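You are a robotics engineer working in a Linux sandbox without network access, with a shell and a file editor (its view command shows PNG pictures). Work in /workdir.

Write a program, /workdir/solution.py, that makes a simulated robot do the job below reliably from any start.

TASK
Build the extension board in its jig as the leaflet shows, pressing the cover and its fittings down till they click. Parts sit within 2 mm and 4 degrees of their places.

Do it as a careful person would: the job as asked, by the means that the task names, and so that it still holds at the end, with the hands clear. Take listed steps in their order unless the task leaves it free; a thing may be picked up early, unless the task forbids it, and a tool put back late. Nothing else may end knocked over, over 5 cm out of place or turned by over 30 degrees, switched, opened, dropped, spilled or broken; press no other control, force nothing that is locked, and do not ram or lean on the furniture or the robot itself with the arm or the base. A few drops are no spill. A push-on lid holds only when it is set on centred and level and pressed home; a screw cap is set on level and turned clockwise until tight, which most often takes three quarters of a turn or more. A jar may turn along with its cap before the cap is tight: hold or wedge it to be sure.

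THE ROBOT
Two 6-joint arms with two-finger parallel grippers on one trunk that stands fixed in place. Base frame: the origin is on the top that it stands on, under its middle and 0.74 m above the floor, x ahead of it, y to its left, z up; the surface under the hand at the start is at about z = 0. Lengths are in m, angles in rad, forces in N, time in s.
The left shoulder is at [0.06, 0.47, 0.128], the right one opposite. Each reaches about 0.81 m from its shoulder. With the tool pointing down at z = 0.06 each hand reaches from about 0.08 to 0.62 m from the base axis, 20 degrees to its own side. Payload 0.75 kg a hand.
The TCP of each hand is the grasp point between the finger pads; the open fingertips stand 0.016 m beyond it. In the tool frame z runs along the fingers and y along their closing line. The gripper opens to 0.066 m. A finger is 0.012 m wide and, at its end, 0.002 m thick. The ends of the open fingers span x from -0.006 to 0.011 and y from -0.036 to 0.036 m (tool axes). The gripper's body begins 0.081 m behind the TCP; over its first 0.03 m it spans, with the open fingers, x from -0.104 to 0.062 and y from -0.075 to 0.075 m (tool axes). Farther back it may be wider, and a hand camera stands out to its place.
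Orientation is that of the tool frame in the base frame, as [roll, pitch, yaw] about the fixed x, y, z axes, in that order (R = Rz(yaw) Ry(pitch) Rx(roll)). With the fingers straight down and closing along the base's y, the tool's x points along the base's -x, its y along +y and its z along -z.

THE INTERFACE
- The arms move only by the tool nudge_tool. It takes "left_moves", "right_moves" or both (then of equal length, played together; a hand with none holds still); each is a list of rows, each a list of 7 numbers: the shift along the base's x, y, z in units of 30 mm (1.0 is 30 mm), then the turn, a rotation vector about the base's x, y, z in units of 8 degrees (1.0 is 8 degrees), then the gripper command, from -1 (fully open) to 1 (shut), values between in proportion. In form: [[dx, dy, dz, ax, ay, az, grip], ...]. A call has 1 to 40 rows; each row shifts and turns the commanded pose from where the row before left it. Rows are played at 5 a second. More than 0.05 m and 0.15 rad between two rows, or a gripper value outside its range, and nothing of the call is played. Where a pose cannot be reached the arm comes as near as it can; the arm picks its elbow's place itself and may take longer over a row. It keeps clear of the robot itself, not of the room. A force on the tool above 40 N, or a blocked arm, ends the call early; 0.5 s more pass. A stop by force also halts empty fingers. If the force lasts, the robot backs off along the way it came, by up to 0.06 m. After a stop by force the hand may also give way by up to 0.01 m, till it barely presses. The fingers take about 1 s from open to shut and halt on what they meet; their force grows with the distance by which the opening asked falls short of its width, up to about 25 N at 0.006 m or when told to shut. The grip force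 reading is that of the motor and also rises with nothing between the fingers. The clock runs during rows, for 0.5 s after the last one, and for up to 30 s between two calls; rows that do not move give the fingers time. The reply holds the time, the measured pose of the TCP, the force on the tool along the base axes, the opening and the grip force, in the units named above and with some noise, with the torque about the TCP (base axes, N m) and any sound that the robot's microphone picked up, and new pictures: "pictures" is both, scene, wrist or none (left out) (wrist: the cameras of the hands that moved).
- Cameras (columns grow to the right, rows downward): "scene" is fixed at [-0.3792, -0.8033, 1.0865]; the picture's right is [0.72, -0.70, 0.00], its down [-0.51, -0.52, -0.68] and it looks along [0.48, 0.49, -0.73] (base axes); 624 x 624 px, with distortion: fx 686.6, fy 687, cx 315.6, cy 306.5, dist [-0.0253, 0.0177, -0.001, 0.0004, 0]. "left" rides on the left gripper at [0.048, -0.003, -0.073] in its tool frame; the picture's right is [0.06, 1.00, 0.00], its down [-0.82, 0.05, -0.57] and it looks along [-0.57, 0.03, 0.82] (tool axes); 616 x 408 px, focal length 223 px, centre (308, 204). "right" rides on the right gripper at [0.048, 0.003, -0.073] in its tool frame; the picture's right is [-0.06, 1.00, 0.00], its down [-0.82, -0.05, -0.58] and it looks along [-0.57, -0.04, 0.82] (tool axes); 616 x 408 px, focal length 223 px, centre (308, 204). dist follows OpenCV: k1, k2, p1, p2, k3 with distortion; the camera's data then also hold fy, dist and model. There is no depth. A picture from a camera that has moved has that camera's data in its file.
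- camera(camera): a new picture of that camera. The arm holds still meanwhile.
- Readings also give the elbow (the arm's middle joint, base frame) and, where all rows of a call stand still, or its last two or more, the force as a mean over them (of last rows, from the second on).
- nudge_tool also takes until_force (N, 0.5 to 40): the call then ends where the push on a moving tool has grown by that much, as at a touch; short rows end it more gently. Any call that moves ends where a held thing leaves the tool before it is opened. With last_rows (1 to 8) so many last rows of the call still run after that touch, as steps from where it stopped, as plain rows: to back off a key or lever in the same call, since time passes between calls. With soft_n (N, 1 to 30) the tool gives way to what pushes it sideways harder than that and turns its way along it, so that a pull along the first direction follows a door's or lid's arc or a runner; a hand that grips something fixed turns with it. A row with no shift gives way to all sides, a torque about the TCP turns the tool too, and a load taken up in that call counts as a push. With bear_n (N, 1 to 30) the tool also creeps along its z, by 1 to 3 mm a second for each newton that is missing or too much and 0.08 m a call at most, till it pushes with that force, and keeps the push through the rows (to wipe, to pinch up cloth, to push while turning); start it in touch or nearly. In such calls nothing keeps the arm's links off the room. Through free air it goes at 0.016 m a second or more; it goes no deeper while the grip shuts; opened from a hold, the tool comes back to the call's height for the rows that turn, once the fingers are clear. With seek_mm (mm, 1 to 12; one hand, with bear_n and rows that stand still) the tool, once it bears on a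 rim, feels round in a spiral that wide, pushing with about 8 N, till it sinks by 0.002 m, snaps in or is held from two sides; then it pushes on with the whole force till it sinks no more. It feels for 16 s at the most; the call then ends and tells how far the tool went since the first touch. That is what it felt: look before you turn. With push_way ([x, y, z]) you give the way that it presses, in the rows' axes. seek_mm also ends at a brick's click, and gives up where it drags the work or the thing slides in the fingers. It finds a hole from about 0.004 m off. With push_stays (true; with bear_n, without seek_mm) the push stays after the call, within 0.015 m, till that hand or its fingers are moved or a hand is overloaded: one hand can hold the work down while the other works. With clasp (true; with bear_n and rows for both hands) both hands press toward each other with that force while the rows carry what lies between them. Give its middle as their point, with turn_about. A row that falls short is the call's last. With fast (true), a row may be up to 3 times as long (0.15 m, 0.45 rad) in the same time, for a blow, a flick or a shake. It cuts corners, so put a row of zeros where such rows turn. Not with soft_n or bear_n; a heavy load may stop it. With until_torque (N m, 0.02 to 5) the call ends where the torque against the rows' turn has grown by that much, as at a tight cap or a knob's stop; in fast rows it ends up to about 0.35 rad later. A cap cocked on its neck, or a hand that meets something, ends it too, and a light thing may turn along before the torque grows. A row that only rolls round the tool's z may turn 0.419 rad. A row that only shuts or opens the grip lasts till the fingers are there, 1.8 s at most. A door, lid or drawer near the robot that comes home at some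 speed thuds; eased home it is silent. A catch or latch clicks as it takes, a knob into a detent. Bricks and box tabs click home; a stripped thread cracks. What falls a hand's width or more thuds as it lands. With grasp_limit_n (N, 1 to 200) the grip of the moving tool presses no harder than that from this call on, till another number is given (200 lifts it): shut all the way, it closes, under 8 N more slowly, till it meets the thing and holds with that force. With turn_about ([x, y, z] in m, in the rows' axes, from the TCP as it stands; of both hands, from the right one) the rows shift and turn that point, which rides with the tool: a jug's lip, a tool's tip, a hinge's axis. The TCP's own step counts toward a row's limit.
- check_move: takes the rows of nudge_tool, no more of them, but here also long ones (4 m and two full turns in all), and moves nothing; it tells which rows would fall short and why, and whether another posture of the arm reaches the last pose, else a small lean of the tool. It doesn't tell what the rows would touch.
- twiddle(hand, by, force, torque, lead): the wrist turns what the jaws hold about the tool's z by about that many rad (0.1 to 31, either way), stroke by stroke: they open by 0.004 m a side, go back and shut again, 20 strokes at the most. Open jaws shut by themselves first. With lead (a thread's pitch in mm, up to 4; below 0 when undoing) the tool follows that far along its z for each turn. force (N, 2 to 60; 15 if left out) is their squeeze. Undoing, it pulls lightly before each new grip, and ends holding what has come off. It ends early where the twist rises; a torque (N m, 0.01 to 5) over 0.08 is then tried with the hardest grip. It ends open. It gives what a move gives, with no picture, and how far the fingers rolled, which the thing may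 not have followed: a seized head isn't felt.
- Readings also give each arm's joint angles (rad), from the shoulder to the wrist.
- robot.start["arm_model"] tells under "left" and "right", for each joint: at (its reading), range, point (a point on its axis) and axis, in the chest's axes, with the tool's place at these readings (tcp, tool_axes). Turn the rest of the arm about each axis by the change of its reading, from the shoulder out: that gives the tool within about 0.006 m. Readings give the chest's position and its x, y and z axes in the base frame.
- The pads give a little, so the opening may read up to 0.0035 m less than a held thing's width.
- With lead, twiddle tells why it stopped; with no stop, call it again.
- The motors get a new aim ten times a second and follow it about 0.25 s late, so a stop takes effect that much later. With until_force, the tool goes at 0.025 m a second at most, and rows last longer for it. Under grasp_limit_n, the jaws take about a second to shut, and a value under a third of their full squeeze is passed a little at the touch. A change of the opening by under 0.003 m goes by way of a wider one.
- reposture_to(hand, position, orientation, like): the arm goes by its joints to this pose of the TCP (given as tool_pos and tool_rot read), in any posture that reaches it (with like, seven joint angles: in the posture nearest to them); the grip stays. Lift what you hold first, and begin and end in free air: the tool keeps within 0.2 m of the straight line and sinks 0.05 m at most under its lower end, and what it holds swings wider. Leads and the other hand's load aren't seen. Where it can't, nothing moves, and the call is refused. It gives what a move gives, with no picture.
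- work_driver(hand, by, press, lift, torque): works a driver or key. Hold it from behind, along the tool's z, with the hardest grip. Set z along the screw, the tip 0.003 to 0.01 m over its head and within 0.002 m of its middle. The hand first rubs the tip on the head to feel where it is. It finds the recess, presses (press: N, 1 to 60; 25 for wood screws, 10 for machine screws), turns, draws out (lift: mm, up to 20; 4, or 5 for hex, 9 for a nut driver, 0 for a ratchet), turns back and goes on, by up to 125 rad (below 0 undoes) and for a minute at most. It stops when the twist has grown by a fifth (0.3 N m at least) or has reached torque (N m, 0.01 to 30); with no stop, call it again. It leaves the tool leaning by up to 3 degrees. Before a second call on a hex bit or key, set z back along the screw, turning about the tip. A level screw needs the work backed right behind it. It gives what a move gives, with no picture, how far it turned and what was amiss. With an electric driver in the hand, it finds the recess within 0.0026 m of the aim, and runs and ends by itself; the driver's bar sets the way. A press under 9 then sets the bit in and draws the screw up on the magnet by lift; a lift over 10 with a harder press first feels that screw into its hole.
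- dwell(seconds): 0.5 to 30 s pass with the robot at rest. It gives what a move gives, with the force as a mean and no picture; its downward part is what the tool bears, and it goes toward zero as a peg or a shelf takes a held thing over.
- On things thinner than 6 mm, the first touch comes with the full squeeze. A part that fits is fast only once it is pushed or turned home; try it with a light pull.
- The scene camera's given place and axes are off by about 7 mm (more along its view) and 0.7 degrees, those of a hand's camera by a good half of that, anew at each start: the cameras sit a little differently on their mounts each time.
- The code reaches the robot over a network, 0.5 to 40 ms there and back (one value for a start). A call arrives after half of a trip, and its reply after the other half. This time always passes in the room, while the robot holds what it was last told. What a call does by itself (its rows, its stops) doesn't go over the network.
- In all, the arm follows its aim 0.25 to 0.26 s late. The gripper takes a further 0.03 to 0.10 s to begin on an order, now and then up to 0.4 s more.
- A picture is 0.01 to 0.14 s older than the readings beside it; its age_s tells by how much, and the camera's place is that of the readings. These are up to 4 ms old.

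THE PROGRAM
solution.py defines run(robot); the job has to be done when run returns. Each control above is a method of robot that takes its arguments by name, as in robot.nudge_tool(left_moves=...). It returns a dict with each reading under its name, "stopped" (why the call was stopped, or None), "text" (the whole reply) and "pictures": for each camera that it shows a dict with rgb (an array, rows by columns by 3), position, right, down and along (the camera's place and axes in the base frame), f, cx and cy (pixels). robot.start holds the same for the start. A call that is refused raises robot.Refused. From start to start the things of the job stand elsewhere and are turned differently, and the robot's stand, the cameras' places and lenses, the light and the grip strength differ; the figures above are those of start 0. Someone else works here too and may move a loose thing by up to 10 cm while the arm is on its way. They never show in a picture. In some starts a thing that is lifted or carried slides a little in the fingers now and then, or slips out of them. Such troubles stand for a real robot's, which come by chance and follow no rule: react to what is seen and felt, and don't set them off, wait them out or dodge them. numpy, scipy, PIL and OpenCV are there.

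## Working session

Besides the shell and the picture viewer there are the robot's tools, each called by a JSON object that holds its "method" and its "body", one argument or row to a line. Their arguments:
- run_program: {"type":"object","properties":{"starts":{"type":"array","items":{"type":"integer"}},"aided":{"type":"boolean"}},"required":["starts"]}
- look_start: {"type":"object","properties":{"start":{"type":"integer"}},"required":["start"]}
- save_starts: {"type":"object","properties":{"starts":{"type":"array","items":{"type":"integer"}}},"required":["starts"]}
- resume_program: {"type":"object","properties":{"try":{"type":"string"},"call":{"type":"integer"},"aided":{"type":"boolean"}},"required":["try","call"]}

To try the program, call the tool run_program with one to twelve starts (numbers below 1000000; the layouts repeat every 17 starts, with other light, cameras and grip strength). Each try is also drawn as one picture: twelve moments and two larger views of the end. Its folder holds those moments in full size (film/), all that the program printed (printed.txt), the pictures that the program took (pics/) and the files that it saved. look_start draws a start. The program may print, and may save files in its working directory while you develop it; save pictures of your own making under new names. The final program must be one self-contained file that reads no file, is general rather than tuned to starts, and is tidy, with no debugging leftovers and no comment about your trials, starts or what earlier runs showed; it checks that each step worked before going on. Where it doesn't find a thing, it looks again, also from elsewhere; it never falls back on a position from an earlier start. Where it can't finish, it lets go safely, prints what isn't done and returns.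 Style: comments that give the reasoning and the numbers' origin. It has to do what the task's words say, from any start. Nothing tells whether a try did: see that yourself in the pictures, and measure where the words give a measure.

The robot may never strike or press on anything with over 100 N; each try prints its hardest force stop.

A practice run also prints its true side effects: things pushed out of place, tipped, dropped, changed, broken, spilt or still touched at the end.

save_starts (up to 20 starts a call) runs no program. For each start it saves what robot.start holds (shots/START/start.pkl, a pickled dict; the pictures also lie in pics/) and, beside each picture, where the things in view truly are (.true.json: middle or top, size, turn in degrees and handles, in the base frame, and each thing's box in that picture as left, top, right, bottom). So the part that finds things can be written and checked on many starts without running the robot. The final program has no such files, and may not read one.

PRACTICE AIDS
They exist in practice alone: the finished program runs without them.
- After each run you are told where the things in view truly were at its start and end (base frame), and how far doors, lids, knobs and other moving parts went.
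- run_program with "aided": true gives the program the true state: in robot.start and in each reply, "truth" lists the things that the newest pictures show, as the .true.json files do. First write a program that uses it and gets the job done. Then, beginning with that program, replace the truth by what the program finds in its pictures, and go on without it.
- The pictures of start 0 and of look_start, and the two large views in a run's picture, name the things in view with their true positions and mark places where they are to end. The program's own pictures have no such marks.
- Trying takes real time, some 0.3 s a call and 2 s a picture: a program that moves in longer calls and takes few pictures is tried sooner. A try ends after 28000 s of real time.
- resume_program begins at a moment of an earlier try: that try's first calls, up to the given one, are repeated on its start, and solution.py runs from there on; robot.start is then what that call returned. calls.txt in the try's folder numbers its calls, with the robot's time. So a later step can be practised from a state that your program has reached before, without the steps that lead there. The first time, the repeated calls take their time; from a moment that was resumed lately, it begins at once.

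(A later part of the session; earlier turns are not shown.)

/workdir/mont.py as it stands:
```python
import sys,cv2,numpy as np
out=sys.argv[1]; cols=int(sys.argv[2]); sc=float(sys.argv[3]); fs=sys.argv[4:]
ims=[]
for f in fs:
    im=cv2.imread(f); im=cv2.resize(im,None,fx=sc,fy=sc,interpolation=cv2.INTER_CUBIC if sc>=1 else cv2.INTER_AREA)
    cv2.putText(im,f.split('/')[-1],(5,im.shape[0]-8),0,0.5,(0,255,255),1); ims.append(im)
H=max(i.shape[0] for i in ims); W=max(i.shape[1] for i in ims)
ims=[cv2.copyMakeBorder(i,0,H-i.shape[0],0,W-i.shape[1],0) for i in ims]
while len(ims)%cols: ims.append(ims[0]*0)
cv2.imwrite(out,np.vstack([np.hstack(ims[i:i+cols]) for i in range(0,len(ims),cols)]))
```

View /workdir/v/a.png

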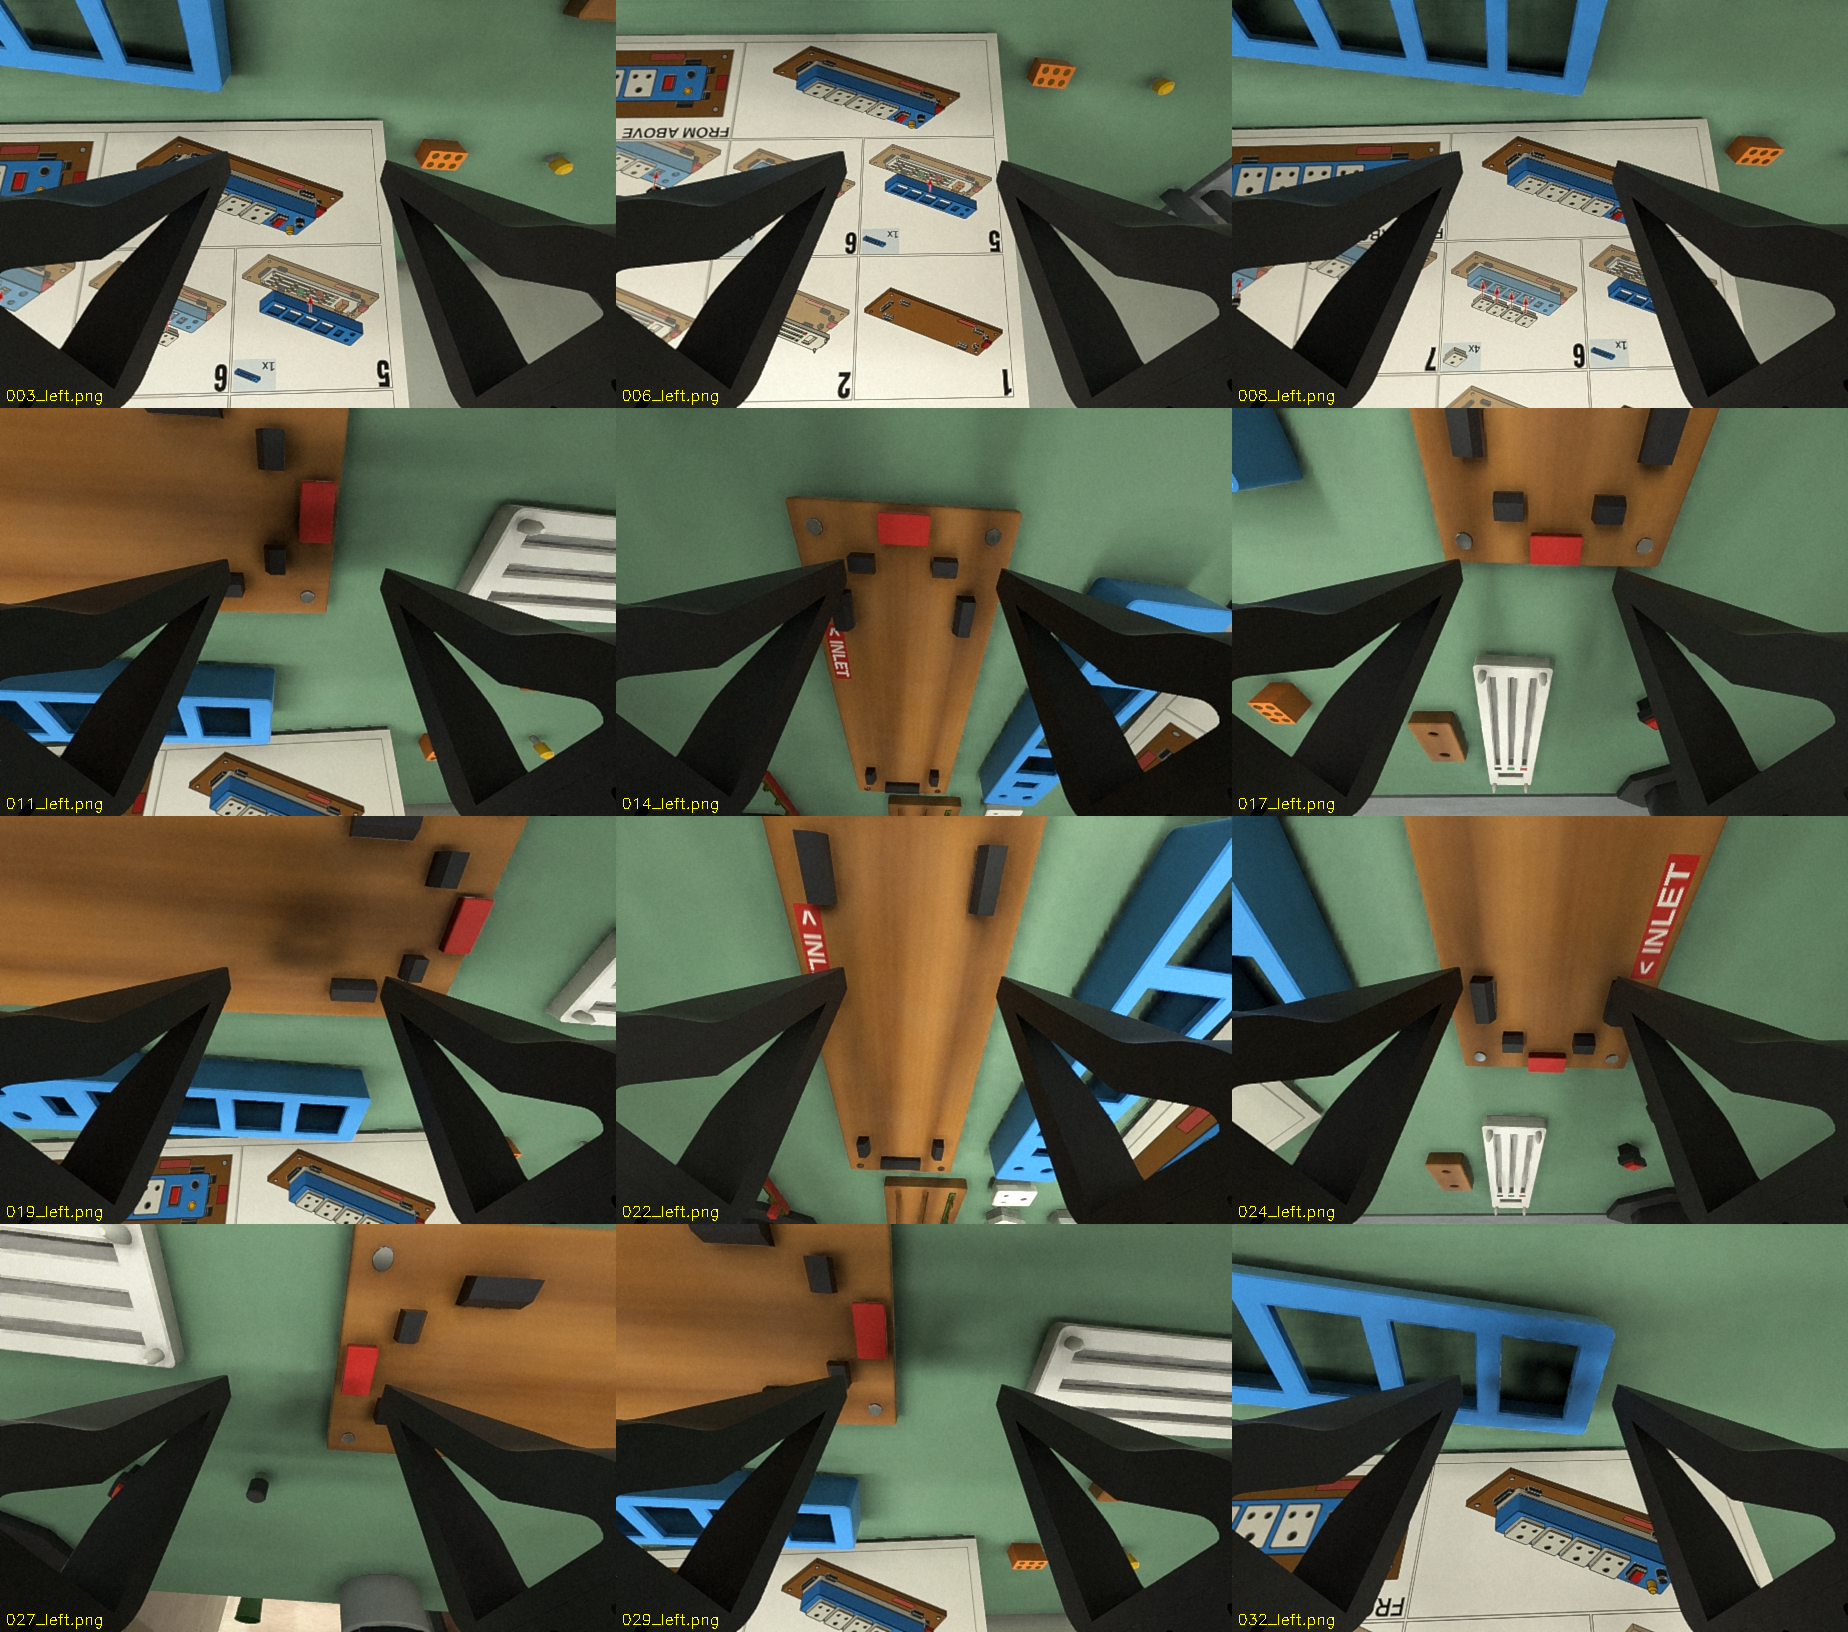

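View /workdir/v/b.png

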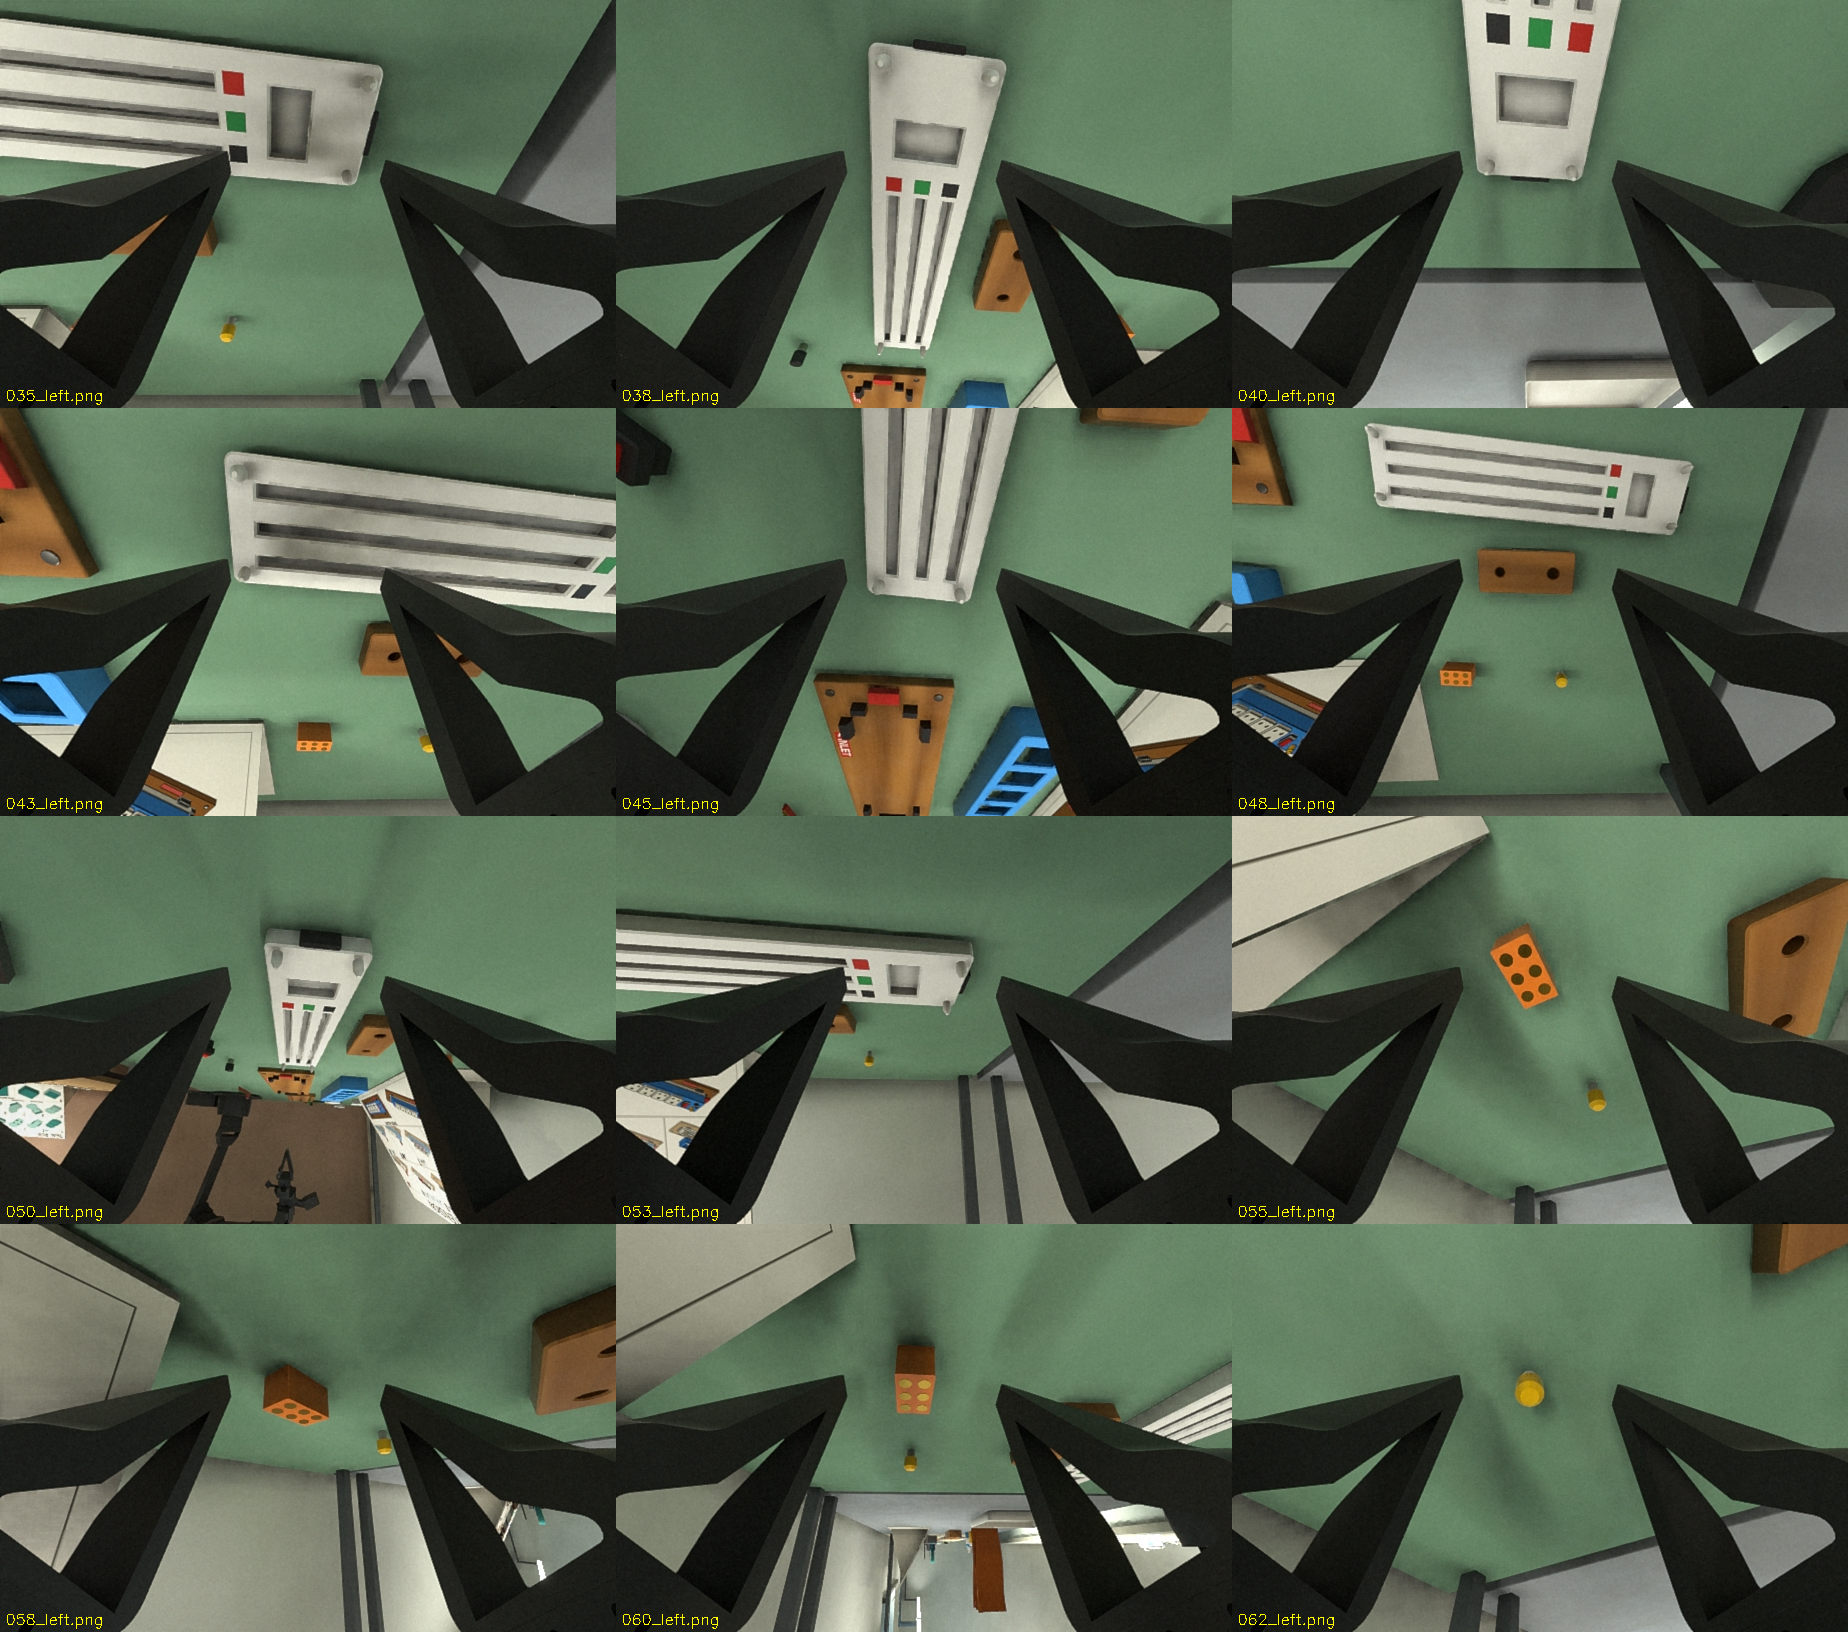

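```bash
cd /workdir; cat > crop.py <<'EOF'
import sys,cv2,numpy as np
# crop.py out cols size zoomsize file:cx:cy[:size] ...
out=sys.argv[1]; cols=int(sys.argv[2]); S=int(sys.argv[3]); Z=int(sys.argv[4]); ims=[]
for a in sys.argv[5:]:
    p=a.split(':'); im=cv2.imread(p[0]); cx,cy=float(p[1]),float(p[2]); s=float(p[3]) if len(p)>3 else S
    k=Z/s; M=np.array([[k,0,Z/2-k*cx],[0,k,Z/2-k*cy]])
    c=cv2.warpAffine(im,M,(Z,Z),flags=cv2.INTER_CUBIC)
    c=(255*(c/255.)**0.7).astype(np.uint8)
    cv2.putText(c,p[0].split('/')[-1][:8],(5,Z-8),0,0.5,(0,255,255),1); ims.append(c)
while len(ims)%cols: ims.append(ims[0]*0)
cv2.imwrite(out,np.vstack([np.hstack(ims[i:i+cols]) for i in range(0,len(ims),cols)]))
EOF
F=($(ls runs/005_start5/pics/*.png | tail -n +4)); python3 mont.py v/c.png 4 0.7 ${F[@]:24:32}
```

```text
(no output)
```

View /workdir/v/c.png

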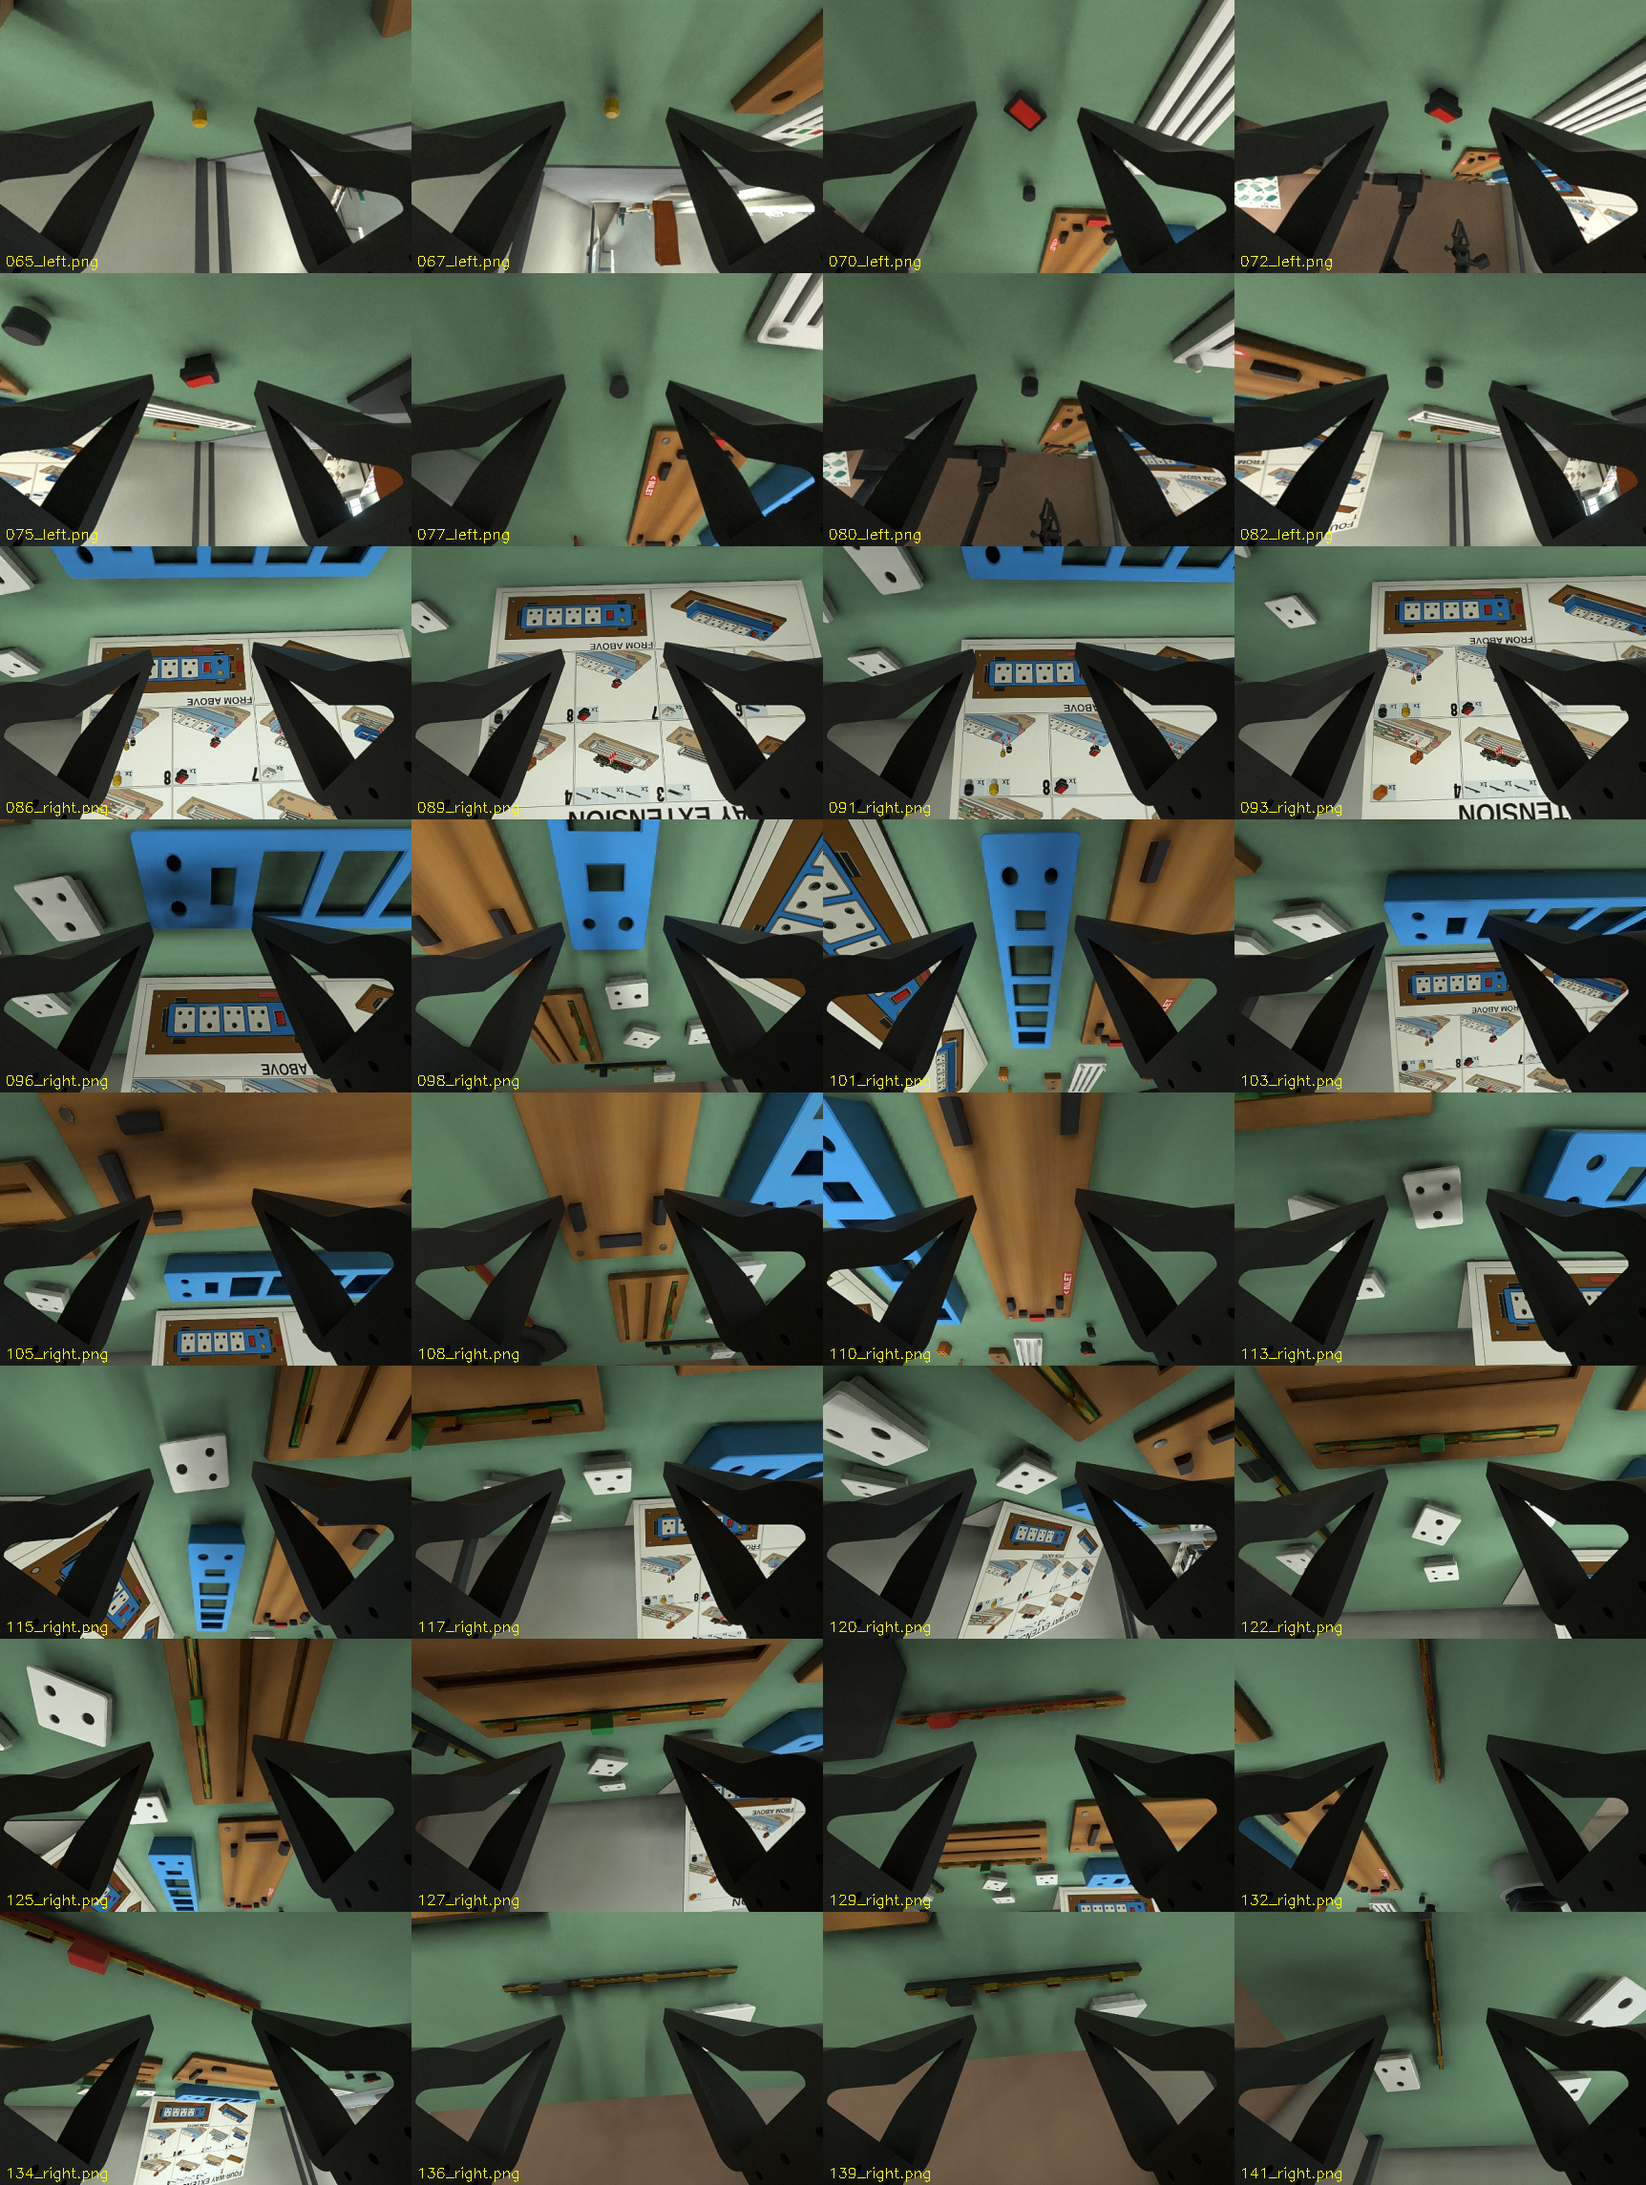

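```bash
cd /workdir; P=runs/005_start5/pics; python3 crop.py v/a.png 4 70 400 $P/065_left.png:298:175:60 $P/067_left.png:300:160:60 $P/082_left.png:300:152:60 $P/080_left.png:309:167:60 $P/072_left.png:312:158:80 $P/075_left.png:298:148:80 $P/070_left.png:302:165:80 $P/058_left.png:296:172:90 $P/117_right.png:293:160:110 $P/120_right.png:305:162:110 $P/139_right.png:205:110:120 $P/134_right.png:140:60:170 $P/050_left.png:318:150:130 $P/040_left.png:302:100:200 $P/101_right.png:310:110:200 $P/017_left.png:325:90:230
python3 -c "
import cv2,numpy as np
im=cv2.imread('$P/093_right.png'); c=im[50:400,195:616][::-1,::-1]; a=cv2.resize(c,None,fx=2.4,fy=2.4,interpolation=cv2.INTER_CUBIC)
im=cv2.imread('$P/006_left.png'); c=im[130:400,100:400][::-1,::-1]; b=cv2.resize(c,(933,840),interpolation=cv2.INTER_CUBIC)
cv2.imwrite('v/b.png',np.hstack([a,b]))"
```

```text
(no output)
```

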